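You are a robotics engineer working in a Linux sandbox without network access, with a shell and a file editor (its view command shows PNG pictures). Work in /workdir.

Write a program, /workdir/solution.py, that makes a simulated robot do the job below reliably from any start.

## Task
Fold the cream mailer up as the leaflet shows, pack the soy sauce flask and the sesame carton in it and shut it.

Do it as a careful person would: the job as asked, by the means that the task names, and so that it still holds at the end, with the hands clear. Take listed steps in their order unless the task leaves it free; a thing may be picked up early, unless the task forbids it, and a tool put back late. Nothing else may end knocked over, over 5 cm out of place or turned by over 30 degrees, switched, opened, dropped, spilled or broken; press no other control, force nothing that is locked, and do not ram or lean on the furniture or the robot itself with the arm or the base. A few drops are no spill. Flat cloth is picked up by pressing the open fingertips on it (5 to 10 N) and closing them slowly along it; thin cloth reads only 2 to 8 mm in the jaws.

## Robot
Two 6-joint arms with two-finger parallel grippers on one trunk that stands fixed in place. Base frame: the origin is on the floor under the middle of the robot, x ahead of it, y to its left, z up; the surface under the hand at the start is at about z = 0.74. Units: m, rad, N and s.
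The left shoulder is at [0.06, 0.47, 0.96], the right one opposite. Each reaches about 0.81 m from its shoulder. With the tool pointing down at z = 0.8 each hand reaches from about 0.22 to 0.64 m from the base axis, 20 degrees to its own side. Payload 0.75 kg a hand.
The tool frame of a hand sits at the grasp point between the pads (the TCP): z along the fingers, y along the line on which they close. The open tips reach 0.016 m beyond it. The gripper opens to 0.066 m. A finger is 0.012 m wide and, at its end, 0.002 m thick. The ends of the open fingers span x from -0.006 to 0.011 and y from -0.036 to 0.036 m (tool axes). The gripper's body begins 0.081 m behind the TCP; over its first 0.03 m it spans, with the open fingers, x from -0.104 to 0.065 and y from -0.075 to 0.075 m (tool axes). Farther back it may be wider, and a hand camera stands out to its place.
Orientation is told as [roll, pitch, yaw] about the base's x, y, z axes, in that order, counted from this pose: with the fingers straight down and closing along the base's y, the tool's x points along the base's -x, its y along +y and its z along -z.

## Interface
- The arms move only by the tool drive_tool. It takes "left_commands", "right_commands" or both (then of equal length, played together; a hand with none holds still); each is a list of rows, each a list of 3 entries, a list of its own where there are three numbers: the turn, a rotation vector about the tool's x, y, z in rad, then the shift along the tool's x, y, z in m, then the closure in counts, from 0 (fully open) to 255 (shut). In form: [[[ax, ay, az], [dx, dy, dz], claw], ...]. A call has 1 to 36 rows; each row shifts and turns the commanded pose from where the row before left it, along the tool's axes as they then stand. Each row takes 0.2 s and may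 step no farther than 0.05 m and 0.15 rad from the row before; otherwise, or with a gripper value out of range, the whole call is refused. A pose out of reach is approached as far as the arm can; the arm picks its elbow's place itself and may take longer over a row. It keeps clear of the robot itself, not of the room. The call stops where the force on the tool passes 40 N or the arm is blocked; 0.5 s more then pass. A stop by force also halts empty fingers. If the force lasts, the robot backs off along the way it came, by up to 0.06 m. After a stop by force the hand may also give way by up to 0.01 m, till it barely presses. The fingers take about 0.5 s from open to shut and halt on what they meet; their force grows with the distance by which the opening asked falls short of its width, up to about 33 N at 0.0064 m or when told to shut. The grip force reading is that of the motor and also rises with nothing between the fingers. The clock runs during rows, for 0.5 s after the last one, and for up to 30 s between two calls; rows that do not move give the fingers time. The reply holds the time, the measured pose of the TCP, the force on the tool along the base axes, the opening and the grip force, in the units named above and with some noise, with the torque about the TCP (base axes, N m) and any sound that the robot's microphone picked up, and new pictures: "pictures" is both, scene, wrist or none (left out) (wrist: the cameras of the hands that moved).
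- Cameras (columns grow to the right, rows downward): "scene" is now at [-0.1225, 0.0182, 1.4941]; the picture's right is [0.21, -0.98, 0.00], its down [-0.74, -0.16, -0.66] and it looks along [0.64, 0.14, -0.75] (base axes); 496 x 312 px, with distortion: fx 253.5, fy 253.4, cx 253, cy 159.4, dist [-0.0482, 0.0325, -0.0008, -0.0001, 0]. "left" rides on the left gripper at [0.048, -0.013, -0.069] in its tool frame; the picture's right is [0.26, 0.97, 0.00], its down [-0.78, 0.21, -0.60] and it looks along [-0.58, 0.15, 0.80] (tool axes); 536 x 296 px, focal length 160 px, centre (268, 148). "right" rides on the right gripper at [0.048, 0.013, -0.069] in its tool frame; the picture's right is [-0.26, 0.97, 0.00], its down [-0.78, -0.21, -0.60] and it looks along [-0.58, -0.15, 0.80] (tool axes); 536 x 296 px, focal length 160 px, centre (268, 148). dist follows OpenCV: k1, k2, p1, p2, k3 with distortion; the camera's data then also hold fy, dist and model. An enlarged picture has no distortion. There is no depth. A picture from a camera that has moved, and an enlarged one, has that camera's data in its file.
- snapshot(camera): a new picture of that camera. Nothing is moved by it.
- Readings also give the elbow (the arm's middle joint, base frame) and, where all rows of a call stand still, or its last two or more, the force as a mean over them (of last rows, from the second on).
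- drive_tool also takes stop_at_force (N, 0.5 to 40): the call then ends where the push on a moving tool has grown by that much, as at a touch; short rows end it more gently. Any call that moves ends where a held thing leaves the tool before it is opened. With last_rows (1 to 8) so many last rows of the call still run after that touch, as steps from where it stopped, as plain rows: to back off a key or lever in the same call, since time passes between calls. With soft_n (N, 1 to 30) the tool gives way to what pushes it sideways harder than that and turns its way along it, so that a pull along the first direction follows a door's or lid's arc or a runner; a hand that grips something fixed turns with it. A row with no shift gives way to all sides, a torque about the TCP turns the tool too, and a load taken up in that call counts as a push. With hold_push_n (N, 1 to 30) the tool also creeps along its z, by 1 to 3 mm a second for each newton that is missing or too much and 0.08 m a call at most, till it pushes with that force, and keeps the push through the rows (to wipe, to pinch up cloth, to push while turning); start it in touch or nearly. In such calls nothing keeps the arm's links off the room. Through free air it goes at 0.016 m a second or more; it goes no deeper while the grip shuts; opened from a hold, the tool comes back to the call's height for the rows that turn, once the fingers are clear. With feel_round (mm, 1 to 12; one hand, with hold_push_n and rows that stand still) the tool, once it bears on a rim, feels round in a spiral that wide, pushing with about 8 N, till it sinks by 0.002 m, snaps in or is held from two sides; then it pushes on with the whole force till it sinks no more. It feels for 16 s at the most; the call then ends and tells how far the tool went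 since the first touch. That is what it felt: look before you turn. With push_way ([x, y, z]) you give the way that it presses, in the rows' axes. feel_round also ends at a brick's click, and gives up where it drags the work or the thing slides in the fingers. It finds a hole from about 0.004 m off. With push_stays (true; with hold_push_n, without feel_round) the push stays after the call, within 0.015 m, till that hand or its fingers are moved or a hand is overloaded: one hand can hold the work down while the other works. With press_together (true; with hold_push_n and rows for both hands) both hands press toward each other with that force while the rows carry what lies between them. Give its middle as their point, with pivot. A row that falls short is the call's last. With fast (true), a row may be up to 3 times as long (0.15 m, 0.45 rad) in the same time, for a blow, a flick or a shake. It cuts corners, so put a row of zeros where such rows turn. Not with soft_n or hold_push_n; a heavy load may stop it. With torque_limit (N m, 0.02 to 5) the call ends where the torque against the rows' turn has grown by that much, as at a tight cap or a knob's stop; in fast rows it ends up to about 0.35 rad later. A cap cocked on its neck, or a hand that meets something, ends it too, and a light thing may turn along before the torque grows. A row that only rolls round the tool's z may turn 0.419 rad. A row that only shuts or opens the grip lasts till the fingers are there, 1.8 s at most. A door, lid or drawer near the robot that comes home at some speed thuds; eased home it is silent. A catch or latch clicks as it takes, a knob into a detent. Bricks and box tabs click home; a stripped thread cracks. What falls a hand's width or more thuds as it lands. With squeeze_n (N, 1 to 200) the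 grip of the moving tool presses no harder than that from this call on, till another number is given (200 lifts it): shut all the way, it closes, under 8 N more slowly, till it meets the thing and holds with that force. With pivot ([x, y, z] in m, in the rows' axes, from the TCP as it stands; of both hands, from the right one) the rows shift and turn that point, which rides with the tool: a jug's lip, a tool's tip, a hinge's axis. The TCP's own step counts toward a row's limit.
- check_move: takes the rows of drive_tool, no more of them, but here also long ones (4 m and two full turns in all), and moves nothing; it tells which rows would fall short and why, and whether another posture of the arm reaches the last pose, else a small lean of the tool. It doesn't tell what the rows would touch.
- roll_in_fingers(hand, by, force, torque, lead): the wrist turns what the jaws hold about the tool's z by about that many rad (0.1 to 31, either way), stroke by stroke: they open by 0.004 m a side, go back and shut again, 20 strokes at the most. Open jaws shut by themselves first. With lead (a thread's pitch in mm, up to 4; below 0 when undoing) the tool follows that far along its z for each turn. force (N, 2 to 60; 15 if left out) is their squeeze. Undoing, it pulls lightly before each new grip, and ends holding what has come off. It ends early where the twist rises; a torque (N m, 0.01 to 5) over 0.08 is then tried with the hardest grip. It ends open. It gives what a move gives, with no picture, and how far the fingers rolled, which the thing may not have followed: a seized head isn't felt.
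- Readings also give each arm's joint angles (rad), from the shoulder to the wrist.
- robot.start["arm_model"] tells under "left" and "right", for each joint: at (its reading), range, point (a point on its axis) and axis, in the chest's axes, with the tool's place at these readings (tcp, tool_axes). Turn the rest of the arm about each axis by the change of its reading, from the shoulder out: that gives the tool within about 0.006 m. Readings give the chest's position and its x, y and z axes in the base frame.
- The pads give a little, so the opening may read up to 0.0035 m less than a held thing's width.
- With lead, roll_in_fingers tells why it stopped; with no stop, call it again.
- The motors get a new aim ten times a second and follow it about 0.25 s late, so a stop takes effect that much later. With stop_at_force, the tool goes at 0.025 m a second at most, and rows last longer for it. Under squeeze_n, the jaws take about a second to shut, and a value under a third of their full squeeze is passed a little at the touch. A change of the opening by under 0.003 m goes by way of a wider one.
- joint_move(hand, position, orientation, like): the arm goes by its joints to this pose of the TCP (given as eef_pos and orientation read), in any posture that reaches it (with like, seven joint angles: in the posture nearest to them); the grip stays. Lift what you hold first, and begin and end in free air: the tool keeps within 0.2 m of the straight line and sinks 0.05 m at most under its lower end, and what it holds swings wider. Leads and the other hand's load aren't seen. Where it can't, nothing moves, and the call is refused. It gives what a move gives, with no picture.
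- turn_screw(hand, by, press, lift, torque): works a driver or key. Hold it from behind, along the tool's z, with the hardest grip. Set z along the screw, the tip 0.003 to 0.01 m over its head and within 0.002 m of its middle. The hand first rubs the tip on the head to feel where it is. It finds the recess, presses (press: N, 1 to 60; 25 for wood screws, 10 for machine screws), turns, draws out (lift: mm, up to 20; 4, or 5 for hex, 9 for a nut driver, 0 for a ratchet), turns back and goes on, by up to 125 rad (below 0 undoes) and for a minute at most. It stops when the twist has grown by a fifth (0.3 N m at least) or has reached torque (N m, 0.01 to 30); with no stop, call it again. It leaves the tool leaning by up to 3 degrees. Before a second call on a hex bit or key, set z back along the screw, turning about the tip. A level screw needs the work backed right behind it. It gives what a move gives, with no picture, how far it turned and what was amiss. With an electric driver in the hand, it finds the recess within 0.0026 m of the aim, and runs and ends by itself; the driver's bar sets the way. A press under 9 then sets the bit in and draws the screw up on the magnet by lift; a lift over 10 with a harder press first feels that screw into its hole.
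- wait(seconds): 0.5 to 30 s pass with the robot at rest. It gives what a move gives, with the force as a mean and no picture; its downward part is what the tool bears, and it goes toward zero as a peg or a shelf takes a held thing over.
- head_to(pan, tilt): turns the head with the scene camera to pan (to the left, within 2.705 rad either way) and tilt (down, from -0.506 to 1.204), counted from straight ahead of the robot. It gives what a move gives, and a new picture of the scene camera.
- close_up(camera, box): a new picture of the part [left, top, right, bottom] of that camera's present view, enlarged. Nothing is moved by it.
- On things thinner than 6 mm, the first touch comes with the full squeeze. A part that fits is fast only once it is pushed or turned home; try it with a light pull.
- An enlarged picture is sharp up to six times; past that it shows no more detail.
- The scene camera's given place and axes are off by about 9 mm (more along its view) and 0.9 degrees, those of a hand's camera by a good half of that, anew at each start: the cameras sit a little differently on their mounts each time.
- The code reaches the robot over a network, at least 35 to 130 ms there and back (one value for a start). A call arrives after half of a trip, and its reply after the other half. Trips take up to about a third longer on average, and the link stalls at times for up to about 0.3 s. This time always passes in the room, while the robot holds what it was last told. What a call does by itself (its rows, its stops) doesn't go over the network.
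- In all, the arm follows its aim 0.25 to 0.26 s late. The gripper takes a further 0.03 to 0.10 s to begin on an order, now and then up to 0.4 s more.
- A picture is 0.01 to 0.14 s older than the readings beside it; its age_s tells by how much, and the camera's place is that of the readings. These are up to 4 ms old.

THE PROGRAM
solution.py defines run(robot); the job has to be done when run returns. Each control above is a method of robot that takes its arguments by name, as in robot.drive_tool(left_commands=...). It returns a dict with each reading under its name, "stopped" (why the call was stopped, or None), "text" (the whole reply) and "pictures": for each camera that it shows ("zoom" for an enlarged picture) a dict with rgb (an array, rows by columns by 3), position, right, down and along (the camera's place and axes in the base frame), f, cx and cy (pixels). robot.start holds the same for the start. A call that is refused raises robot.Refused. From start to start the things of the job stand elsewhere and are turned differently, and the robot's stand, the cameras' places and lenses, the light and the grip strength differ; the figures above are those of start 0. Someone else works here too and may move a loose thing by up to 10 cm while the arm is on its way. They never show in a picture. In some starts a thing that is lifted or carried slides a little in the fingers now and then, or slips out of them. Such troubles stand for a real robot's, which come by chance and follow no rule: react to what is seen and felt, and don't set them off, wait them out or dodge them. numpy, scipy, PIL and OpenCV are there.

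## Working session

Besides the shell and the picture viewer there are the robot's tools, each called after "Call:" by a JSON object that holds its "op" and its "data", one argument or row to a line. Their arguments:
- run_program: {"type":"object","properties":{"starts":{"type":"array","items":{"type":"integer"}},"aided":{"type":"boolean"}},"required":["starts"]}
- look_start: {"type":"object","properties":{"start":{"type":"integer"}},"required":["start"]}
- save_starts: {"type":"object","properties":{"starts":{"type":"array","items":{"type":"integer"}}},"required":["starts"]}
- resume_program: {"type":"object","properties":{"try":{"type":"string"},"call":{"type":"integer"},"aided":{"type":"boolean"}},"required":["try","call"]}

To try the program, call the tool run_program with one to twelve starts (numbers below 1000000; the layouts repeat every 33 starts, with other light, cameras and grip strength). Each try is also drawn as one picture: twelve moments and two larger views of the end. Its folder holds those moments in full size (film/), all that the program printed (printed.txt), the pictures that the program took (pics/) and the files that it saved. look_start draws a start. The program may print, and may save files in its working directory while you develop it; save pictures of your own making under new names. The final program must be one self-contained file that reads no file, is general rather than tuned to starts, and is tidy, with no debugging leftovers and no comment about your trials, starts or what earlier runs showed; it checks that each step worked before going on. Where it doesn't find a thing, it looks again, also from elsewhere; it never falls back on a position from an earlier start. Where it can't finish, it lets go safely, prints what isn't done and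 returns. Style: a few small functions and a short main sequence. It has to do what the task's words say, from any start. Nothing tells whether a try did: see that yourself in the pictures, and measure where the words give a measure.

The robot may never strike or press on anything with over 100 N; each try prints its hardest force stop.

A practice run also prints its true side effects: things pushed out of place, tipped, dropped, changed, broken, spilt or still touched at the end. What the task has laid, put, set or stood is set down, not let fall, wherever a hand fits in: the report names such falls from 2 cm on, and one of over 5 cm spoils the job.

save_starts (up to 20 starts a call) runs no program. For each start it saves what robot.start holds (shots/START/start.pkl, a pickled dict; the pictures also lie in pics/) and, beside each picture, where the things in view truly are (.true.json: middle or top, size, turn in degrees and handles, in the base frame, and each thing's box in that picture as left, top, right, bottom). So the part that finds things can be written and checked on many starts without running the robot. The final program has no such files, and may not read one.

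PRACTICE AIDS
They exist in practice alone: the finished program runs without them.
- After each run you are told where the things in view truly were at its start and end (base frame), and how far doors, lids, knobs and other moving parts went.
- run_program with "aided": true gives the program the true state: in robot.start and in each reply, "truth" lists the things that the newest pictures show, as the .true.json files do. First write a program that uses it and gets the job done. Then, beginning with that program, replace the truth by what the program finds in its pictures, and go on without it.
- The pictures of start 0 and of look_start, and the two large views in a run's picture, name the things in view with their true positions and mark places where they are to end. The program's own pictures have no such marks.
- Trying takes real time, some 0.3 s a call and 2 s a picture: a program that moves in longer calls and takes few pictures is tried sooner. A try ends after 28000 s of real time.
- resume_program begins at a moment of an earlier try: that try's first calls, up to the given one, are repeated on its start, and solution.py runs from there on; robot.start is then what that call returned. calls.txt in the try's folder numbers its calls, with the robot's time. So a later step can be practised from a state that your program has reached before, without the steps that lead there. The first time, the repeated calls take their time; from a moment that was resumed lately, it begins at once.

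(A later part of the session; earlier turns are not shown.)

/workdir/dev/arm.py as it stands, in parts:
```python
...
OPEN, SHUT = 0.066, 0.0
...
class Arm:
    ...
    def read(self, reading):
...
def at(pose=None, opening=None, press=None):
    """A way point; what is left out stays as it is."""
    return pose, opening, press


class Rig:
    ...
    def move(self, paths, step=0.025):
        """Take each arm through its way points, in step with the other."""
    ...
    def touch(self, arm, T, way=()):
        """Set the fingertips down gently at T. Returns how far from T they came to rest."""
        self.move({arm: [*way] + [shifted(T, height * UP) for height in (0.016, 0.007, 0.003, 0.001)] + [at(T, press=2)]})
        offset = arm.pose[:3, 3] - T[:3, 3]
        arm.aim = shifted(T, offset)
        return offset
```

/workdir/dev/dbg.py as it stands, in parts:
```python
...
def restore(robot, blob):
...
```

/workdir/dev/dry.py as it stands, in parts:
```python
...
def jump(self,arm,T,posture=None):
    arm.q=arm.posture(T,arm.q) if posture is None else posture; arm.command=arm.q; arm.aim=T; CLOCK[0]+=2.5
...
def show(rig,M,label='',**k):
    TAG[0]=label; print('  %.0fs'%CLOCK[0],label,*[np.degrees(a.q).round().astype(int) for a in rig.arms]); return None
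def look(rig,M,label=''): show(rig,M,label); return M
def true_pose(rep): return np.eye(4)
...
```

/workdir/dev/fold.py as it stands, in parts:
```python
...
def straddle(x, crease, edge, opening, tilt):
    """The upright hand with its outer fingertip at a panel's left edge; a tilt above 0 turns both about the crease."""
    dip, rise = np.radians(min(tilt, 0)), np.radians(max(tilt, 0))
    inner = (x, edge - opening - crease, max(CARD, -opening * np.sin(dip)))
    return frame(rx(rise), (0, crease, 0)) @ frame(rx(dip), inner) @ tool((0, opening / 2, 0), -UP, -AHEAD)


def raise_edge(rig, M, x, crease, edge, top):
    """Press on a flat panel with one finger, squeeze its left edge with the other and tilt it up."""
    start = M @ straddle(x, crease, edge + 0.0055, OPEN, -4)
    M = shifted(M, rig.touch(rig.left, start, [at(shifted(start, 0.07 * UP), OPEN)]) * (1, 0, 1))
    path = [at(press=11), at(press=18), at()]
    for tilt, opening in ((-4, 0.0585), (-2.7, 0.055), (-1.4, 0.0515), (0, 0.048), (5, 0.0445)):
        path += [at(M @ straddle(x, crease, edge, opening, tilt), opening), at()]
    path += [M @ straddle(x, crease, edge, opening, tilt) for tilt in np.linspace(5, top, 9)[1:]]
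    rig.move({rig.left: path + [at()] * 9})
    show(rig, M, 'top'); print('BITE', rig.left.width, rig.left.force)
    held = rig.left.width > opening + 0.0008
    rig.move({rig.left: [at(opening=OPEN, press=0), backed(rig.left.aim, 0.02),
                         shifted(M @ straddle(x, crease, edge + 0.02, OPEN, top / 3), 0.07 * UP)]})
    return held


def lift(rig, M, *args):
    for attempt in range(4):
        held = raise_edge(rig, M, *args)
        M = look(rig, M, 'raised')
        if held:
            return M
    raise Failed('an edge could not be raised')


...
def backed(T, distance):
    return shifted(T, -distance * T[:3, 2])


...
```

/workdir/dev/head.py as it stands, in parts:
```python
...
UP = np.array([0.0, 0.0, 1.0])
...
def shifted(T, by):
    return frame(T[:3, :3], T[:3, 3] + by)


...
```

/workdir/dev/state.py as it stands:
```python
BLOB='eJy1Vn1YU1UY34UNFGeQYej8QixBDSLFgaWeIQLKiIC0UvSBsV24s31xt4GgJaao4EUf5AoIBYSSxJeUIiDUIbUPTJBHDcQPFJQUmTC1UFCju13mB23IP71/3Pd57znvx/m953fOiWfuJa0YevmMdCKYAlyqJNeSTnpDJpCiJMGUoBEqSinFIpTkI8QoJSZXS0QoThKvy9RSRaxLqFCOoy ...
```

```bash
cd /workdir && cat dev/vision.py dev/calib.py dev/geo.py dev/dry.py v.py build.sh; grep '##' runs/029_start1/printed.txt | head -50
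```

```text
# ---------------------------------------------------------------- cameras

class Camera:
    """A picture with the pose and lens that it was taken with."""

    def __init__(self, picture, pose=None):
        self.rgb = picture['rgb']
        self.size = np.array(self.rgb.shape[1::-1])
        self.focal = np.array([picture['f'], picture.get('fy', picture['f'])])
        self.centre = np.array([picture['cx'], picture['cy']])
        self.dist = picture.get('dist')
        axes = np.column_stack([picture['right'], picture['down'], picture['along']])
        self.pose = frame(Rotation.from_matrix(axes).as_matrix(), picture['position']) if pose is None else pose

    def project(self, points, pose=None):
        pose = self.pose if pose is None else pose
        d = (np.asarray(points, float) - pose[:3, 3]) @ pose[:3, :3]
        xy = d[..., :2] / np.maximum(d[..., 2:], 0.01)
        if self.dist is not None:
            r2 = np.minimum((xy ** 2).sum(-1, keepdims=True), 3)
            xy = xy * (1 + self.dist[0] * r2 + self.dist[1] * r2 ** 2)
        return xy * self.focal + self.centre

    def sees(self, pixels, margin=3):
        return np.all((pixels > margin) & (pixels < self.size - 1 - margin), -1)

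    def sample(self, pixels):
        return cv2.remap(self.rgb.astype(np.float32), np.float32(pixels), None, cv2.INTER_LINEAR)


def find_edges(camera, pose, points, tangents, outward, reach):
    """Where the card's bright edge lies near each model point: pixels, their normals, and which were found."""
    pixels = camera.project(points, pose)
    along = camera.project(points + 0.001 * tangents, pose) - pixels
    normals = along[:, ::-1] * (-1, 1) / np.maximum(np.linalg.norm(along, axis=1, keepdims=True), 1e-9)
    normals *= np.sign(((camera.project(points + 0.001 * outward, pose) - pixels) * normals).sum(1, keepdims=True))
    steps = np.arange(-reach - 3, reach + 3.01, 0.5)
    colours = camera.sample(pixels[:, None] + steps[None, :, None] * normals[:, None])
    drop = cv2.GaussianBlur(colours[:, :-2, 2] - colours[:, 2:, 2], (5, 1), 1.0)
    k, i = drop[:, 5:-5].argmax(1) + 5, np.arange(len(points))
    before, peak, after = drop[i, k - 1], drop[i, k], drop[i, k + 1]
    offset = steps[k + 1] + 0.5 * np.clip(0.5 * (before - after) / np.minimum(before - 2 * peak + after, -1e-6), -1, 1)
    found = pixels + offset[:, None] * normals
    beyond = colours[i, np.minimum(k + 7, len(steps) - 1)].max(1)
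    return found, normals, (peak > 10) & (beyond > 45) & camera.sees(found)


def flat_rim(T):
    """The flat blank's edge points, their tangents and outward normals, for the mailer pose T."""
    points = apply(T, [(*p, CARD) for _, p, _ in RIM])
    outward = np.array([(*n, 0) for _, _, n in RIM]) @ T[:3, :3].T
    return points, np.cross(UP, outward), outward


def fit_rim(cameras, model, x, spread, reaches):
    """Adjust the parameters x so that the model's edges lie on those in the pictures.

    model(x) gives, for each picture, the camera's pose and the edge points, tangents and normals.
    Returns x and, for each picture, how many points fit."""
    origin = np.array(x, float)
    for reach in reaches:
        found = [find_edges(c, *m, reach) for c, m in zip(cameras, model(x))]

        def misses(x):
            return [((c.project(m[1][ok], m[0]) - pixels[ok]) * normals[ok]).sum(1)
                    for c, m, (pixels, normals, ok) in zip(cameras, model(x), found)]

        def costs(x):
            miss = np.concatenate(misses(x)) / (reach / 5)
            return np.r_[np.sign(miss) * np.sqrt(np.log1p(miss ** 2)), (x - origin) / spread]

        x = least_squares(costs, x, x_scale=spread, max_nfev=8).x
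    return x, [int((np.abs(m) < 0.8).sum()) for m in misses(x)]


def nudged(pose, x):
    return frame(turn(x[3:6]) @ pose[:3, :3], pose[:3, 3] + x[:3])


def locate_camera(camera, mailer):
    """The pose of a hand camera that sees the flat blank, and how many edge points fit it."""
    rim, best = flat_rim(mailer), (0, camera.pose)
    for guess in np.r_[np.zeros((1, 3)), 0.06 * np.eye(3), -0.06 * np.eye(3)]:
        x, (count,) = fit_rim([camera], lambda x: [(nudged(camera.pose, x), *rim)], np.r_[0, 0, 0, guess],
                              np.array([0.01] * 3 + [0.04] * 3), (20, 12, 8, 5, 3, 2))
        if count > best[0]:
            best = count, nudged(camera.pose, x)
    return best


# ---------------------------------------------------------------- finding the blank, calibrating

def top_view(camera, corner, size, pixel, height):
    """The picture laid out on a level plane: rows run along x, columns along y, from `corner`."""
    x, y = np.meshgrid(*(c + np.arange(0, s, pixel) for c, s in zip(corner, size)), indexing='ij')
    pixels = camera.project(np.dstack([x, y, np.full_like(x, height)]))
    return camera.sample(pixels), camera.sees(pixels, 0)


def search_blank(camera, pixel=0.004, radius=0.34):
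    """The flat blank's best rough pose in a wide picture."""
    corner = np.array([-0.2, -0.8])
    view, seen = top_view(camera, corner, (1.3, 1.7), pixel, TABLE + CARD)
    bright = np.log(np.maximum(view[..., 2], 0.45 * np.percentile(view[seen][:, 2], 97)))
    best = -np.inf, None
    for heading in np.radians(np.arange(-90, 91, 2)):
        points, _, outward = flat_rim(planar(radius, radius, heading))
        kernel = np.zeros((int(2 * radius / pixel),) * 2, np.float32)
        for sign in (1, -1):
            np.add.at(kernel, tuple(np.round((points - sign * 0.006 * outward)[:, :2] / pixel).astype(int).T), sign)
        score = cv2.matchTemplate(np.float32(bright), kernel, cv2.TM_CCORR)
        if score.max() > best[0]:
            best = score.max(), planar(*(corner + radius + pixel * np.array(np.unravel_index(score.argmax(), score.shape))), heading)
    return best[1]


def heading_of(T):
    return np.arctan2(T[1, 0], T[0, 0])


def zoom(rig, name, wide, points, margin=4):
    """An enlarged picture of the points, by the camera that took `wide`."""
    pixels = wide.project(points)
    low, high = pixels.min(0) - margin, pixels.max(0) + margin
    size = np.minimum(wide.size * max(((high - low) / wide.size).max(), 1 / 6), wide.size)
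    low = np.clip((low + high - size) / 2, 0, wide.size - size)
    return Camera(rig.robot.close_up(camera=name, box=np.r_[low, low + size].astype(int).tolist())['pictures']['zoom'], wide.pose)


def find_blank(rig):
    """Aim the head at the blank and find its pose. It then serves to correct the scene camera's tilt and height."""
    wide = Camera(rig.robot.snapshot(camera='scene')['pictures']['scene'])
    mailer = search_blank(wide)
    d = mailer[:3, 3] - (0, 0.1, 0) - wide.pose[:3, 3]
    wide = Camera(rig.robot.head_to(pan=float(np.arctan2(d[1], d[0])), tilt=float(np.arctan2(-d[2], np.hypot(d[0], d[1]))))['pictures']['scene'])
    mailer = search_blank(wide)
    x, _ = fit_rim([wide], lambda x: [(wide.pose, *flat_rim(planar(*x)))], np.r_[mailer[:2, 3], heading_of(mailer)],
                   np.array([0.01, 0.01, 0.03]), (5, 3, 2))
    mailer = planar(*x)
    rim = flat_rim(mailer)
    close = zoom(rig, 'scene', wide, rim[0])
    x, (count,) = fit_rim([close], lambda x: [(nudged(wide.pose, x), *rim)], np.zeros(6), np.array([0.01] * 3 + [0.02] * 3), (8, 5, 3, 2))
    print('blank', mailer[:2, 3], np.degrees(heading_of(mailer)), count, x)
    if count < 0.5 * len(RIM):
        raise Failed('the flat mailer was not found')
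    wide.pose = nudged(wide.pose, x)
    rig.scene = wide
    return mailer


def viewpoints(arm, mailer):
    """Varied poses from which the hand's camera sees the blank."""
    centre = mailer[:3, 3]
    toward = unit((centre - arm.shoulder) * (1, 1, 0))
    across = np.cross(UP, toward)
    for lean, sway, roll, height in ((0.1, 0, 0, 0.10), (0.2, 0.5, -1.2, 0.07), (0.0, -0.5, 1.2, 0.07), (0.5, 0.45, 1.5, 0.07),
                                     (0.5, -0.45, -1.5, 0.07), (-0.2, 0, 0.7, 0.13), (0.35, 0, -0.5, 0.06)):
        along = unit(np.tan(lean) * toward + np.tan(sway) * across - UP)
        T = tool(centre + height * UP + 0.04 * toward, along, rz(roll) @ -toward)
        while not arm.postures(shifted(T, 0.03 * toward)):
            T = shifted(T, -0.01 * toward)
        yield T


def calibrate(rig, arm, mailer):
    """Find the arm's joint zeros and its camera's seat from pictures of the flat blank."""
    views = []
    for T in viewpoints(arm, mailer):
        rig.jump(arm, T, max(arm.postures(T), key=lambda q: q[4]))
        camera = Camera(rig.robot.snapshot(camera=arm.name)['pictures'][arm.name])
        count, pose = locate_camera(camera, mailer)
        print(arm.name, np.degrees(arm.q).round(), count)
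        if count > 60:
            views.append((arm.q, camera, pose))
    if len(views) < 4:
        raise Failed(f'the {arm.name} hand does not see the mailer')
    spread = np.r_[np.radians([1.5, 1, 1, 4, 2, 4]), [0.01] * 3, [0.004] * 3, [0.01] * 3]

    def costs(errors):
        misses = [np.linalg.inv(pose) @ arm.camera_at(q, errors) for q, _, pose in views]
        return np.concatenate([np.r_[m[:3, 3] / 0.0006, rotvec(m[:3, :3]) / 0.003] for m in misses] + [errors / spread])

    fit = least_squares(costs, np.zeros(15), x_scale=spread, loss='soft_l1')
    arm.errors = fit.x
    arm.aim = arm.pose
    print(np.degrees(fit.x[:6]), fit.x[6:12] * 1000, np.degrees(fit.x[12:]), np.sqrt(np.mean(fit.fun[:-15] ** 2)))


def park(rig, arm):
    T = tool((0.30, 0.45 * arm.side, 1.0), -UP, (-1, 0, 0))
    rig.jump(arm, T, max(arm.postures(T), key=lambda q: q[4]))

exec(open('/workdir/dev/lib.py').read())
from scipy.spatial import ConvexHull
import itertools
def box(x,y,z): return np.array(list(itertools.product(x,y,z)),float)
def pieces(width, side=1):
    P={}
    for n,s in (('f+',1),('f-',-1)):
        w=width/2
        P[n]=np.array([(x,s*(w+d),0) for x in(-0.006,0.006) for d in(0,0.002)]+[(x,s*(w+d),-0.09) for x in(-0.026,0.026) for d in(0,0.036)])
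    P['rail']=box((-0.028,0.028),(-0.075,0.075),(-0.097,-0.125))
    P['motor']=box((-0.03,0.03),(-0.035,0.035),(-0.125,-0.24))
    P['d405']=box((-0.104,-0.028),(-0.024,0.024),(-0.10,-0.15))
    P['cam']=box((0.028,0.065),(-0.013*side-0.016,-0.013*side+0.016),(-0.083,-0.115))
    return P
_c={}
def hulls(width,side):
    k=(round(width,3),side)
    if k not in _c: _c[k]={n:(p,np.unique(ConvexHull(p).equations.round(6),axis=0)) for n,p in pieces(*k).items()}
    return _c[k]
GRID={}
for n,(_,_,_,o) in PANELS.items():
    o=np.array(o); lo,hi=o.min(0),o.max(0)
    g=[(x,y) for x in np.arange(lo[0],hi[0],0.005) for y in np.arange(lo[1],hi[1],0.005) if within(o,(x,y))]
    for a,b in zip(o,np.roll(o,-1,0)):
        g+=[a+t*(b-a) for t in np.linspace(0,1,2+int(np.linalg.norm(b-a)/0.003))]
    GRID[n]=np.c_[np.array(g),np.full(len(g),CARD/2)]
def clear(T,width,angles,side=1,limit=0.008):
    "T in mailer frame -> {(piece,panel): mm} under limit"
    F=folded(angles); inv=np.linalg.inv(T); out={}
    for pn,(p,eq) in hulls(width,side).items():
        z=apply(T,p)[:,2].min()
        if z<limit: out[pn+'/table']=round(z*1000)
        for n,g in GRID.items():
            q=apply(inv@F[n],g); d=(q@eq[:,:3].T+eq[:,3]).max(1).min()-CARD/2
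            if d<limit: out[pn+'/'+n]=round(d*1000)
    return out
def render(angles,hands,eye=(-0.5,0.45,0.5),at=(0,0.03,0.06),f=700,size=(420,340),label=''):
    z=unit(np.array(at)-eye); x=unit(np.cross(z,UP)); y=np.cross(z,x); R=np.c_[x,y,z]
    W,H=size; img=np.full((H,W,3),(110,140,170),np.uint8); zb=np.full((H,W),9.0)
    uu,vv=np.meshgrid((np.arange(W)-W/2)/f,(np.arange(H)-H/2)/f)
    def poly(P,col,edge=True):
        d=(P-eye)@R; uv=np.round(d[:,:2]/d[:,2:]*f+(W/2,H/2)).astype(np.int32)
        n=sum(np.cross(d[i]-d[0],d[i+1]-d[0]) for i in range(1,len(d)-1)); n=unit(n)
        m=np.zeros((H,W),np.uint8); cv2.fillPoly(m,[uv],1)
        if edge: cv2.polylines(m,[uv],True,2)
        dep=(n@d[0])/(n[0]*uu+n[1]*vv+n[2]+1e-9); dep=np.clip(dep,d[:,2].min(),d[:,2].max())
        ok=(m>0)&(dep<zb); zb[ok]=dep[ok]
        img[ok]=np.array(col)*(0.55+0.45*abs(n@unit((0.3,0.6,0.7)))); img[ok&(m==2)]=40
    F=folded(angles)
    for n,p in PANELS.items(): poly(apply(F[n],[(*q,CARD/2) for q in p[3]]),(215,240,250))
    for T,w,side in hands:
        for pn,p in pieces(w,side).items():
            h=ConvexHull(p)
            for s in h.simplices: poly(apply(T,p[s]),(200,120,90) if side>0 else (90,120,220),False)
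    cv2.putText(img,label,(3,14),0,0.45,(0,0,0),1)
    return img
def sheet(ims,cols=3,out='/tmp/a.png'):
    ims=list(ims)+[ims[0]*0]*(-len(ims)%cols)
    cv2.imwrite(out,np.vstack([np.hstack(ims[i:i+cols]) for i in range(0,len(ims),cols)]))
def overlay(img,cam,T,w,side,col=(0,255,0)):
    for pn,p in pieces(w,side).items():
        uv=cam.project(apply(T,p)); cv2.polylines(img,[cv2.convexHull(np.int32(np.round(uv)))],True,col,1)
"offline dry run of solution.py: kinematics only.  python3 dev/dry.py"
import sys,pickle,json,glob,itertools
import numpy as np
src=open('/workdir/solution.py').read()
exec(src)
TRACE=[]; CLOCK=[0.0]; TAG=['']
_row=Arm.row
def row(self,T,o,p):
    r=_row(self,T,o,p)
    if np.linalg.norm(r[0])>0.15 or np.linalg.norm(r[1])>0.05: print('!! long row',TAG[0],self.name,np.linalg.norm(r[0]),np.linalg.norm(r[1]))
    q=self.posture(T,self.command)
    if TRACE and TRACE[-1][0]==self.name and np.abs(q-TRACE[-1][3]).max()>0.45: print('!! fast joint',TAG[0],self.name,np.degrees(q).round())
    TRACE.append((self.name,T,o,q,TAG[0])); return r
Arm.row=row
def play(self,rows,**kw):
    n=max(len(r) for r in rows.values()); CLOCK[0]+=0.2*n+0.6*np.ceil(n/36)
    for a in rows: a.q=a.posture(a.aim,a.command); a.width=a.opening+0.003
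Rig.play=play
def jump(self,arm,T,posture=None):
    arm.q=arm.posture(T,arm.q) if posture is None else posture; arm.command=arm.q; arm.aim=T; CLOCK[0]+=2.5
Rig.jump=jump
class Fake:
    start={'t':0,'text':''}
    def wait(self,seconds): CLOCK[0]+=seconds
def show(rig,M,label='',**k):
    TAG[0]=label; print('  %.0fs'%CLOCK[0],label,*[np.degrees(a.q).round().astype(int) for a in rig.arms]); return None
def look(rig,M,label=''): show(rig,M,label); return M
def true_pose(rep): return np.eye(4)
def dump(*a,**k): pass
run(Fake())
print('time',CLOCK[0])
corners=np.array(list(itertools.product((-0.028,0.028),(-0.075,0.075),(-0.097,-0.125)))+list(itertools.product((-0.104,),(-0.024,0.024),(-0.1,-0.15)))+list(itertools.product((0.065,),(-0.03,0.03),(-0.083,-0.115)))+list(itertools.product((-0.035,0.035),(-0.035,0.035),(-0.24,))))
seen=set()
for n,T,o,q,tag in TRACE:
    P=apply(T,corners)
    if P[:,2].min()<TABLE+0.006 and (tag,n,'t') not in seen: seen.add((tag,n,'t')); print('!! table',tag,n,P[:,2].min()-TABLE)
    if ((P[:,0]<0.19)&(P[:,2]<0.845)).any() and (tag,n,'p') not in seen: seen.add((tag,n,'p')); print('!! platform',tag,n)
"view log pictures of the last (or given) run: v.py [run] [o] idx..."
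import sys,os
exec(open('/workdir/dev/geo.py').read())
a=sys.argv[1:]
run=a.pop(0) if a and a[0].startswith('runs') else max(glob.glob('/workdir/runs/*'),key=os.path.getmtime)
ov=bool(a and a[0]=='o' and a.pop(0))
LOG=pickle.load(open(run+'/log.pkl','rb'))
ims=[]
for i in (map(int,a) if a else range(len(LOG))):
    e=LOG[i]; cam=Camera.__new__(Camera); cam.__dict__.update(e['cam']); img=cam.rgb[...,::-1].copy()
    if ov:
        for h in e['hands']: overlay(img,cam,*h)
    cv2.putText(img,f"{i} {e['label']}",(3,14),0,0.5,(0,0,255),1); ims.append(img)
sheet(ims,3 if len(ims)>4 else 2)
#!/bin/bash
cd /workdir/dev; cat head.py model.py vision.py arm.py calib.py "$@" > ../solution.py
   ## off [-2.0833  0.3894  0.8665] [-1.2  0.6 14.9]
   ## [ 3.6 -0.9 19.4]
   ## -4 58.5 58.5 tilt -3.7 outer [ 88.4 154.3   0.6] inner z 4.3 [-2.1  2.8 19.8] [0.0]
   ## -2.7 55.0 54.4 tilt -2.4 outer [ 88.5 154.    1.1] inner z 3.4 [-4.   4.1 20.5] [0.0]
   ## -1.4 51.5 51.7 tilt -1.3 outer [ 88.2 151.3   2.4] inner z 3.6 [-0.4  1.9 18.7] [0.0]
   ## 0 48.0 50.1 tilt -0.1 outer [ 89.1 149.5   3.5] inner z 3.7 [ 0.9 -0.5 17.1] [0.0]
   ## 5 44.5 45.2 tilt 4.6 outer [ 88.4 145.8   7.4] inner z 3.8 [ 0.7 -0.7 15.5] [0.0]
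   ## 11 44.5 44.8 tilt 10.6 outer [ 88.6 144.9  12.1] inner z 3.8 [-0.3 -0.4 15.2] [0.0]
   ## 17 44.5 44.8 tilt 16.6 outer [ 88.3 143.8  16.7] inner z 3.9 [ 0.8 -1.5 12.8] [0.0]
   ## 23 44.5 44.9 tilt 22.6 outer [ 88.2 142.2  21.3] inner z 4.0 [ 0.6 -0.8 11.2] [0.0]
   ## off [-2.0746  2.8648  0.8613] [-3.7  4.5 24.8]
   ## [ 0.   0.3 23.6]
   ## -4 58.5 59.2 tilt -3.5 outer [-92.1 157.6   1. ] inner z 4.6 [-0.5  6.1 24.9] [0.0]
   ## -2.7 55.0 54.5 tilt -2.4 outer [-92.  156.5   1.3] inner z 3.5 [-2.6  7.2 23.9] [0.0]
   ## -1.4 51.5 51.1 tilt -1.1 outer [-92.3 153.2   2.5] inner z 3.5 [-1.7  4.1 24.1] [0.0]
   ## 0 48.0 48.5 tilt -0.0 outer [-92.4 150.9   3.9] inner z 3.9 [ 0.3  0.2 16.2] [0.0]
   ## 5 44.5 47.8 tilt 4.5 outer [-92.7 149.5   7.9] inner z 4.1 [ 0.1 -0.7 14.7] [4.5]
   ## 11 44.5 47.4 tilt 10.5 outer [-92.7 148.3  13.5] inner z 4.8 [ 1.7 -1.4 14.8] [10.4]
   ## 17 44.5 44.9 tilt 16.8 outer [-91.9 145.5  16.9] inner z 4.0 [-0.5 -0.3 13.8] [0.0]
   ## 23 44.5 44.7 tilt 22.8 outer [-91.8 143.7  21.5] inner z 4.2 [ 0.6  0.7 10.3] [0.0]
   ## off [-0.5418  1.6086  0.9424] [-0.8  0.4  9.9]
   ## [ 4.2 -2.  24.8]
   ## -4.5 59.0 58.9 tilt -4.0 outer [ 89.9 156.2   0.6] inner z 4.7 [-0.4  3.6 26.1] [0.0]
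   ## -3 54.0 53.9 tilt -2.8 outer [ 89.7 156.2   0.8] inner z 3.5 [-2.2  3.7 22.2] [0.0]
   ## -1.5 49.0 49.0 tilt -1.4 outer [ 90.7 151.4   2.3] inner z 3.5 [-1.7  1.1 19.9] [0.0]
   ## 0 45.0 47.2 tilt -0.2 outer [ 90.1 149.5   3.3] inner z 3.5 [ 0.   0.4 21.8] [0.0]
   ## 5 45.0 46.8 tilt 4.5 outer [ 90.3 148.8   7.8] inner z 4.1 [-0.9  0.1 18.9] [4.5]
   ## 11 45.0 44.9 tilt 10.6 outer [ 89.7 146.7  12. ] inner z 3.7 [ 1.   0.7 17.3] [0.0]
   ## 17 45.0 44.4 tilt 16.6 outer [ 89.9 145.   16.7] inner z 4.1 [-0.9 -0.6 17.6] [0.0]
   ## 23 45.0 44.4 tilt 22.3 outer [ 90.2 143.3  20.7] inner z 3.9 [ 0.5  0.4 16.7] [0.0]
```

```bash
cd /workdir && ls runs; ls runs/029_start1; ls start0 start0/pics; grep -v '^   moved' runs/023_start1/printed.txt | head -60; cat runs/026_start1/printed.txt | head -80
```

```text
002_start0
003_start0
004_start1
005_start1
005_start8
006_start1
007_start1
008_start1
009_start1
010_start1
011_start1
012_start1
013_start1
014_start1
015_start1
016_start1
017_start1
018_start1
019_start1
020_start1
021_start1
022_start1
023_start1
024_start1
025_start1
026_start1
027_start1
028_start1
029_start1
calls.txt
data.pkl
film
film.png
log.pkl
pics
printed.txt
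solution.py
start0:
pics

start0/pics:
000_left.json
000_left.png
000_right.json
000_right.png
000_scene.json
000_scene.png
0 start |  @[0.362, 0.128, 0.741] -1.0 0 | L [-71 326 260] R [ -76 -572  262]
1 top |  @[0.362, 0.129, 0.742] -1.0 0 Lbe=56 | L [ 92 112  27] R [ -78 -573  261]
0.0483
2 raised |  @[0.362, 0.128, 0.742] -1.0 0 Lbe=27 | L [90 77 82] R [ -79 -573  261]
3 around |  @[0.362, 0.128, 0.742] -1.0 0 Lbe=27 | L [ 96 116  26] R [ -71 -574  260]
0.0494
4 pinched |  @[0.362, 0.122, 0.742] -2.0 0 Lbe=44 | L [ 98 115  28] R [ -71 -574  260]
0.0021
5 carried |  @[0.327, 0.14, 0.742] 13.0 0 Lbe=28 | L [ 95 164  66] R [-188 -560  260]
6 around |  @[0.327, 0.14, 0.742] 13.0 0 Lbe=28 | L [ 95 118  27] R [-183 -557  260]
0.0491
7 pinched |  @[0.328, 0.135, 0.742] 13.0 0 Lbe=44 | L [ 97 115  28] R [-183 -557  260]
0.0018
8 90 |  @[0.425, 0.181, 0.742] -20.0 0 Lbe=7 back=87 front=1 | L [ 58 126  40] R [  25 -645  260]
9 140 |  @[0.423, 0.18, 0.742] -18.0 1 Lbe=-12 back=137 front=1 Rbe=-2 | L [ 36 126  34] R [  25 -645  260]
10 90 |  @[0.426, 0.184, 0.747] -20.0 2 Lbe=7 Louter=2 back=89 Lfe=2 front=1 Rbe=-1 | L [ 58 129  40] R [  25 -645  260]
11 released |  @[0.426, 0.184, 0.741] -20.0 0 Lbe=4 Lfe=1 back=77 front=1 Rbe=-1 | L [ 55 175  79] R [  25 -645  260]
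12 top |  @[0.426, 0.186, 0.742] -21.0 0 Lfe=57 Lbe=4 back=76 Rbe=-1 | L [-91 114  28] R [  77 -642  261]
0.0486
13 raised |  @[0.426, 0.183, 0.742] -20.0 0 Lfe=27 Lbe=4 back=75 Rbe=-1 | L [-90  77  86] R [  77 -642  261]
14 around |  @[0.426, 0.183, 0.742] -20.0 0 Lfe=27 Lbe=4 back=75 Rbe=-1 | L [-97 116  29] R [  75 -640  261]
0.0493
15 pinched |  @[0.426, 0.18, 0.742] -20.0 0 Lfe=47 Lbe=4 back=72 Rbe=-1 | L [-96 117  30] R [  75 -640  261]
0.0017
16 90 |  @[0.395, 0.193, 0.743] -7.0 1 Lfe=-3 Lbe=4 front=86 back=72 Rbe=-1 | L [-56 127  41] R [-113 -650  261]
17 140 |  @[0.403, 0.198, 0.743] -2.0 1 Lfe=-14 Lbe=4 front=137 back=72 Rfe=-2 Rbe=-1 | L [-35 126  35] R [-113 -650  261]
18 90 |  @[0.402, 0.199, 0.742] -1.0 1 Lfe=3 Lbe=4 front=89 back=72 Rfe=-1 Rbe=-1 | L [-58 128  41] R [-113 -650  261]
19 released |  @[0.402, 0.199, 0.741] -1.0 0 Lfe=3 Lbe=4 front=80 back=72 Rfe=-1 | L [-56 173  80] R [-113 -650  261]
20 held |  @[0.402, 0.199, 0.742] -1.0 0 Lfe=3 Rfe=-1 Rbe=-1 Lbe=4 front=80 | L [-56 178  81] R [  -2 -190    3]
21 back ear |  @[0.402, 0.199, 0.742] -1.0 0 Lbe=134 back=73 Rfe=-1 Rbe=-1 Lfe=3 front=80 | L [38 72 34] R [  -2 -190    3]
22 ear done |  @[0.402, 0.199, 0.742] -1.0 0 Rfe=-1 Rbe=-1 Lbe=76 Lfe=3 | L [ 34 164 107] R [  -2 -190    3]
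23 front ear |  @[0.402, 0.199, 0.742] -1.0 0 Lfe=136 Lbe=76 front=72 Rbe=-1 Rfe=-1 back=68 | L [-32  72  32] R [  -2 -190    3]
24 ear done |  @[0.402, 0.199, 0.742] -1.0 0 Rbe=-1 Rfe=-1 Lfe=77 Lbe=76 front=72 | L [-27 165 104] R [  -2 -190    3]
STATE ears.pkl t 170.9
25 top |  @[0.402, 0.199, 0.742] -1.0 0 Rfe=-1 Rbe=-1 Lfe=96 Lbe=76 front=73 | L [-10 207  19] R [  -1 -190    3]
0.0444
26 raised |  @[0.402, 0.199, 0.742] -1.0 0 Rfe=-1 Rbe=-1 Lfe=77 Lbe=76 front=73 | L [ -8 181  89] R [  -1 -190    3]
27 around |  @[0.402, 0.199, 0.742] -1.0 0 Rfe=-1 Rbe=-1 Lfe=77 Lbe=76 front=73 | L [-23 202  27] R [  -1 -190    3]
0.0497
28 pinched |  @[0.402, 0.199, 0.742] -1.0 0 Rfe=-1 Rbe=-1 Lfe=77 Lbe=76 front=73 | L [-23 202  27] R [  -1 -190    3]
0.0001
Traceback (most recent call last):
  File "solution.py", line 737, in run
    take_ear(rig, M, M @ panel_pinch(0, 5, 35))
    ~~~~~~~~^^^^^^^^^^^^^^^^^^^^^^^^^^^^^^^^^^^
  File "solution.py", line 580, in take_ear
    assert rig.left.width > 0.0015
           ^^^^^^^^^^^^^^^^^^^^^^^
AssertionError
0 start |  @[0.362, 0.128, 0.741] -1.0 0 | L [-71 326 260] R [ -76 -572  262]
   ## 0.0021713433750517597 [-6.3  2.5 31.2] [ 5.7 -1.4  5.1]
1 top |  @[0.362, 0.127, 0.742] 0.0 0 | L [ -9 211   7] R [ -78 -573  258]
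   ## -0.008 8 4 18 [[58.4, -4.3, 2.6], [53.5, -2.8, 1.6], [51.2, -1.2, 2.6], [46.5, -0.1, 3.1]] 0.0449 [0.4, -0.4, -0.0] [-2.6  1.  11.5]
2 off |  @[0.362, 0.122, 0.742] 0.0 0 | L [ -6 207  19] R [ -78 -573  258]
   ## 0.0010814179050292472 [-6.2  1.5 19.6] [-3.9 -0.2  8.3]
3 top |  @[0.362, 0.122, 0.742] 0.0 0 Linner=9 | L [ -8 212   9] R [ -86 -566  259]
   ## -0.008 0 4 18 [[59.2, -4.3, 2.3], [54.0, -2.8, 1.3], [53.0, -1.5, 2.2], [48.4, 0.1, 2.9]] 0.0484 [9.4, -0.4, -0.1] [-7.3  1.8 18.7]
4 off |  @[0.362, 0.117, 0.742] 0.0 0 | L [ -7 205  18] R [ -86 -566  259]
   ## 0.0009757888972372619 [-2.8  1.9 19.2] [ 2.1 -0.5  7.1]
5 top |  @[0.362, 0.118, 0.742] 0.0 0 Linner=9 | L [ -8 210   8] R [ -89 -560  259]
   ## -0.008 0 3 18 [[60.8, -3.1, 1.7], [56.1, -1.7, 1.9], [55.7, -0.3, 2.6]] 0.0554 [9.3, -0.3, -0.1] [-6.3  3.8 17. ]
6 off |  @[0.363, 0.116, 0.742] 0.0 0 | L [ -6 206  20] R [ -89 -560  259]
   ## 0.002176894323816847 [-3.8  1.3 27.5] [ 3.9 -2.3  2. ]
7 top |  @[0.363, 0.116, 0.742] 0.0 0 | L [-10 208   7] R [ -91 -559  258]
   ## -0.008 8 3 18 [[60.0, -3.3, 1.9], [55.3, -1.5, 2.0], [54.6, -0.2, 2.5]] 0.052 [0.7, -0.6, -0.0] [-5.9  2.7 16.6]
8 off |  @[0.363, 0.112, 0.742] 0.0 0 | L [ -6 206  19] R [ -91 -559  258]
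   ## 0.0022647042549016616 [-6.8  2.  29.3] [ 2.9 -1.8  1. ]
9 top |  @[0.364, 0.113, 0.742] 0.0 0 | L [-10 207   7] R [ -91 -556  258]
   ## -0.008 8 3 10 [[60.4, -2.9, 1.5], [56.5, -1.5, 1.6], [56.2, -0.2, 2.6]] 0.0524 [0.7, -0.7, -0.0] [-4.   1.1  6.7]
10 off |  @[0.364, 0.11, 0.742] 1.0 0 | L [ -6 205  19] R [ -91 -556  258]
   ## 0.0020746140329375162 [-3.6  0.7 25.5] [ 4.9 -2.1  2.1]
11 top |  @[0.362, 0.109, 0.742] 0.0 0 | L [ -9 211   7] R [ -94 -553  258]
   ## -0.008 8 4 10 [[58.6, -4.1, 2.6], [53.8, -2.3, 1.6], [53.2, -1.1, 2.4], [45.8, 0.2, 3.1]] 0.045 [0.4, -0.4, 0.0] [-3.1  0.9  3.4]
12 off |  @[0.363, 0.104, 0.742] 1.0 0 | L [ -5 205  20] R [ -94 -553  258]
   ## 0.0013392852808007394 [-3.6  1.6 17. ] [ 2.2 -2.3  5.4]
13 top |  @[0.363, 0.103, 0.741] 1.0 0 | L [ -9 212   7] R [ -93 -547  259]
   ## -0.008 0 4 10 [[58.7, -4.2, 2.0], [53.5, -2.9, 1.2], [52.3, -1.4, 2.1], [47.4, -0.1, 2.5]] 0.0453 [0.2, -0.2, 0.0] [-3.5  1.5  1.7]
14 off |  @[0.364, 0.098, 0.742] 1.0 0 | L [ -6 207  20] R [ -93 -547  259]
   ## 0.003279885101147184 [-6.   3.5 26.8] [ 5.  -4.8  2.2]
15 top |  @[0.365, 0.097, 0.742] 1.0 0 | L [-33 211   5] R [ -99 -540  257]
   ## -0.031 0 3 18 [[60.6, -3.1, 2.1], [55.9, -1.3, 1.2], [52.3, -0.2, 0.6]] 0.0514 [0.2, -0.1, -0.0] [-3.5  2.8  9. ]
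16 off |  @[0.365, 0.092, 0.742] 2.0 0 | L [-29 205  20] R [ -99 -540  257]
```

```bash
cd /workdir && python3 - <<'E'
import re
s=open('dev/fold.py').read()
a=s.index('def raise_edge'); b=s.index('def lift(')
s=s[:a]+'''def raise_edge(rig, M, x, crease, edge, top):
    """Slide one finger up to a flat panel's left edge, press on the card with the other, squeeze and tilt it up."""
    arm = rig.left
    start = M @ straddle(x, crease, edge + 0.007, OPEN, -5)
    M = shifted(M, rig.touch(arm, start, [at(shifted(start, 0.07 * UP), OPEN)])[2] * UP)
    rig.move({arm: [M @ straddle(x, crease, edge + reach, OPEN, -5) for reach in (0.002, -0.003, -0.007)]})
    off = (arm.pose - M @ straddle(x, crease, edge, OPEN, -5))[:3, 3]
    M = shifted(M, off)
    path = [at(M @ straddle(x, crease, edge, OPEN, -4.5), press=10), at(press=18), at()]
    for tilt, opening in ((-3.3, 0.062), (-2.1, 0.0585), (-0.9, 0.055), (1, 0.0515)):
        path += [at(M @ straddle(x, crease, edge, opening, tilt), opening), at(), at()]
    path += [M @ straddle(x, crease, edge, opening, tilt) for tilt in np.linspace(1, top, 10)[1:]]
    rig.move({arm: path + [at()] * 9})
    show(rig, M, 'top'); print('BITE', off * 1000, arm.width, arm.force)
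    held = arm.width > opening + 0.0008
    rig.move({arm: [at(opening=OPEN, press=0), backed(arm.aim, 0.02),
                    shifted(M @ straddle(x, crease, edge + 0.02, OPEN, top / 3), 0.07 * UP)]})
    return held


'''+s[b:]
open('dev/fold.py','w').write(s)
E
cat > dev/e10.py <<'E'
def run(robot):
    rig, M, d = restore(robot, BLOB)
    rig.W = M @ np.linalg.inv(true_pose(show(rig, M, 'start')))
    L, R = rig.left, rig.right
    rig.jump(L, shifted(M @ straddle(0.09, 0.095, 0.155, OPEN, 0), 0.1 * UP))
    for args in ((0.09, 0.095, 0.1494, 12), (-0.09, 0.095, 0.1494, 12), (0, 0.1722, 0.2362, 12), (0, 0.1722, 0.2362, 12), (0.09, 0.095, 0.1494, 54), (-0.09, 0.095, 0.1494, 54), (0, 0.1722, 0.2362, 40)):
        raise_edge(rig, M, *args)
        M = look(rig, M, 'after')
E
./build.sh fold.py dbg.py state.py e10.py && python3 dev/dry.py | grep -v '^  [0-9]' | head
```

```text
BITE [ 0.0674 -6.9997  0.    ] 0.0545 [2.2 0.9 0.4]
BITE [ 0.0674 -6.9997  0.    ] 0.0545 [2.2 0.9 0.4]
BITE [ 0.0674 -6.9997  0.    ] 0.0545 [2.2 0.9 0.4]
BITE [ 0.0674 -6.9997  0.    ] 0.0545 [2.2 0.9 0.4]
BITE [ 0.0674 -6.9997  0.    ] 0.0545 [2.2 0.9 0.4]
BITE [ 0.0674 -6.9997 -0.    ] 0.0545 [2.2 0.9 0.4]
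BITE [ 0.0674 -6.9997  0.    ] 0.0545 [2.2 0.9 0.4]
time 97.50000000000001
```

Call:
{"op": "resume_program", "data": {
  "try": "006_start1",
  "call": 35,
  "aided": true
}}

```text
start 1: the program crashed; ended at 129 s after 35 calls; force stops 1, the hardest at 46 N; side effects: none; picture: runs/030_start1/film.png
truly, at the start (base frame, m): cream mailer middle [0.362, 0.128, 0.741], turned -91.0 degrees; soy sauce flask middle [0.405, -0.341, 0.759], turned 124.0 degrees; cream mailer inside top [0.366, 0.128, 0.743], turned -91.0 degrees; sesame carton middle [0.357, -0.268, 0.758], turned 117.0 degrees; cream mailer front wall middle [0.269, 0.129, 0.741], turned to 0.0 degrees (shut 90.0, open 0.0); cream mailer right outer wall middle [0.36, -0.004, 0.741], turned to -0.0 degrees (shut 90.0, open 0.0); cream mailer back wall middle [0.454, 0.127, 0.741], turned to -0.0 degrees (shut 90.0, open 0.0); cream mailer right front ear middle [0.269, 0.008, 0.741], turned to -0.0 degrees (shut 90.0, open 0.0); cream mailer right wall top middle [0.36, -0.041, 0.741], turned to 0.0 degrees (shut 90.0, open 0.0); cream mailer right back ear middle [0.452, 0.006, 0.741], turned to 0.0 degrees (shut 90.0, open 0.0); cream mailer left outer wall middle [0.363, 0.26, 0.741], turned to -0.0 degrees (shut 90.0, open 0.0); cream mailer left front ear middle [0.272, 0.25, 0.741], turned to -0.0 degrees (shut 90.0, open 0.0); yellow board middle [0.384, -0.304, 0.744], turned 121.0 degrees; cream mailer left back ear middle [0.454, 0.249, 0.741], turned to 0.0 degrees (shut 90.0, open 0.0); cream mailer right inner wall middle [0.36, -0.077, 0.741], turned to 0.0 degrees (shut 90.0, open 0.0); cream mailer left wall top middle [0.363, 0.297, 0.741], turned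 to 0.0 degrees (shut 90.0, open 0.0)
truly, at the end (base frame, m): cream mailer middle [0.359, 0.134, 0.742], turned -91.0 degrees; soy sauce flask middle [0.405, -0.341, 0.759], turned 124.0 degrees; cream mailer inside top [0.363, 0.134, 0.743], turned -91.0 degrees; sesame carton middle [0.357, -0.268, 0.758], turned 117.0 degrees; cream mailer left front ear middle [0.269, 0.257, 0.742], turned to 0.0 degrees (shut 90.0, open 0.0); cream mailer left outer wall middle [0.361, 0.266, 0.742], turned to 0.1 degrees (shut 90.0, open 0.0); cream mailer left wall top middle [0.361, 0.303, 0.742], turned to -0.6 degrees (shut 90.0, open 0.0); cream mailer left inner wall middle [0.361, 0.34, 0.742], turned to 0.6 degrees (shut 90.0, open 0.0); cream mailer front wall middle [0.267, 0.135, 0.742], turned to 0.0 degrees (shut 90.0, open 0.0); cream mailer left back ear middle [0.452, 0.255, 0.742], turned to 0.0 degrees (shut 90.0, open 0.0); cream mailer back wall middle [0.452, 0.134, 0.742], turned to -0.0 degrees (shut 90.0, open 0.0); cream mailer right front ear middle [0.267, 0.014, 0.742], turned to 0.0 degrees (shut 90.0, open 0.0); cream mailer right outer wall middle [0.358, 0.002, 0.742], turned to -0.0 degrees (shut 90.0, open 0.0); cream mailer left lid wing middle [0.544, 0.245, 0.742], turned to 0.2 degrees (shut 90.0, open 0.0); cream mailer lid middle [0.543, 0.133, 0.742], turned to 0.0 degrees (shut 90.0, open 0.0); cream mailer right back ear middle [0.449, 0.012, 0.742], turned to 0.0 degrees (shut 90.0, open 0.0)
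truly, parts that move: cream mailer front wall turns from 90 (shut) to 0 (open) degrees: 0 at the start, 0 to 0 on the way, 0 at the end; cream mailer right outer wall turns from 90 (shut) to 0 (open) degrees: -0 at the start, -0 to -0 on the way, -0 at the end; cream mailer back wall turns from 90 (shut) to 0 (open) degrees: -0 at the start, -0 to -0 on the way, -0 at the end; cream mailer right front ear turns from 90 (shut) to 0 (open) degrees: -0 at the start, -0 to -0 on the way, 0 at the end; cream mailer right wall top turns from 90 (shut) to 0 (open) degrees: 0 at the start, 0 to 0 on the way, 0 at the end; cream mailer right back ear turns from 90 (shut) to 0 (open) degrees: 0 at the start, 0 to 0 on the way, 0 at the end; cream mailer left outer wall turns from 90 (shut) to 0 (open) degrees: -0 at the start, -0 to 0.1 on the way, 0.1 at the end; cream mailer left front ear turns from 90 (shut) to 0 (open) degrees: -0 at the start, -0 to -0 on the way, 0 at the end
0 start |  @362,128,741 -1/0 | L [-71 326 260] R [ -76 -572  262]
1 top |  @361,130,742 0/0 | L [ 88 119   8] R [ -79 -579  260]
BITE [ 0.1018  6.578  -0.3632] 0.0519 [ 2.  -2.9 16. ]
2 after |  @361,130,742 0/0 | L [ 90 142  76] R [ -79 -573  261]
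   moved [-0.9  1.8] 0.2
3 top |  @361,131,742 -1/0 | L [-91 119   9] R [ -77 -584  260]
BITE [-2.6443  9.6343 -1.0976] 0.0521 [-0.3 -2.7 16.5]
4 after |  @360,131,742 -1/0 | L [-93 146  75] R [ -80 -574  260]
   moved [-0.8  1.6] -0.2
5 top |  @360,133,742 -1/0 | L [ -2 205   8] R [ -77 -584  259]
BITE [-0.6598  7.9593 -0.2694] 0.0522 [-0.6 -3.3 14.3]
6 after |  @360,133,742 -1/0 | L [  1 231  77] R [ -77 -576  260]
   moved [-0.2  1.6] 0.1
7 top |  @360,134,742 -1/0 | L [ -1 204   8] R [ -78 -586  259]
BITE [ 0.5052  8.5997 -0.1909] 0.0522 [-0.2 -3.2 14.3]
8 after |  @359,134,742 -1/0 | L [  1 233  75] R [ -78 -578  260]
   moved [-1.   1.2] 0.1
9 top |  @359,135,742 0/0 | L [ 91 107  24] R [ -80 -587  260]
BITE [ 1.5821  8.1439 -0.3485] 0.0492 [-3.3  3.1 18.5]
10 after |  @359,134,742 -1/0 | L [ 92 145  85] R [ -78 -579  260]
   moved [-0.   0.2] 0.0
Traceback (most recent call last):
  File "solution.py", line 730, in run
    raise_edge(rig, M, *args)
    ~~~~~~~~~~^^^^^^^^^^^^^^^
  File "solution.py", line 570, in raise_edge
    rig.move({arm: path + [at()] * 9})
    ~~~~~~~~^^^^^^^^^^^^^^^^^^^^^^^^^^
  File "solution.py", line 434, in move
    self.play(rows)
    ~~~~~~~~~^^^^^^
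  File "solution.py", line 419, in play
    raise Failed('a move was stopped: ' + str(self.reply['stopped']))
<run_path>.Failed: a move was stopped: stopped in row 5 (left hand): the force on the tool passed its limit at 46 N (the readings are from after the stop); the commanded pose is now the measured one
```

```bash
cd /workdir && python3 - <<'E'
s=open('dev/fold.py').read()
a=s.index('def raise_edge'); b=s.index('def lift(')
s=s[:a]+'''def raise_edge(rig, M, x, crease, edge, top, dip=-2.4):
    """Press on a flat panel with one finger, squeeze its left edge with the other and tilt it up."""
    arm = rig.left
    start = M @ straddle(x, crease, edge + 0.003, OPEN, dip)
    off = rig.touch(arm, start, [at(shifted(start, 0.07 * UP), OPEN)])
    M = shifted(M, off * (1, 0, 1))
    path = [at(press=11), at(press=19), at()]
    for tilt, opening in ((dip, 0.055), (dip + 1.5, 0.049)):
        path += [at(M @ straddle(x, crease, edge, opening, tilt), opening), at(), at()]
    path += [M @ straddle(x, crease, edge, opening, tilt) for tilt in np.linspace(tilt, top, 10)[1:-1]]
    rig.move({arm: path + [at(M @ straddle(x, crease, edge, opening, top), press=12)] + [at()] * 9})
    show(rig, M, 'top'); print('BITE', dip, off * 1000, arm.width, arm.force)
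    held = arm.width > opening + 0.0008
    rig.move({arm: [at(opening=OPEN, press=0), backed(arm.aim, 0.02),
                    shifted(M @ straddle(x, crease, edge + 0.02, OPEN, top / 3), 0.07 * UP)]})
    return held


'''+s[b:]
open('dev/fold.py','w').write(s)
E
cat > dev/e10.py <<'E'
def run(robot):
    rig, M, d = restore(robot, BLOB)
    rig.W = M @ np.linalg.inv(true_pose(show(rig, M, 'start')))
    L, R = rig.left, rig.right
    rig.jump(L, shifted(M @ straddle(0.09, 0.095, 0.155, OPEN, 0), 0.1 * UP))
    for args in ((0.09, 0.095, 0.1494, 14, -2.4), (0.09, 0.095, 0.1494, 14, -3.6), (0.09, 0.095, 0.1494, 14, -1.2), (0, 0.1722, 0.2362, 12, -2.4), (0, 0.1722, 0.2362, 12, -3.4), (0.09, 0.095, 0.1494, 54), (-0.09, 0.095, 0.1494, 54), (0, 0.1722, 0.2362, 40)):
        raise_edge(rig, M, *args)
        M = look(rig, M, 'after')
E
./build.sh fold.py dbg.py state.py e10.py && python3 dev/dry.py | grep '!!\|rror' | head
```

```text
(no output)
```

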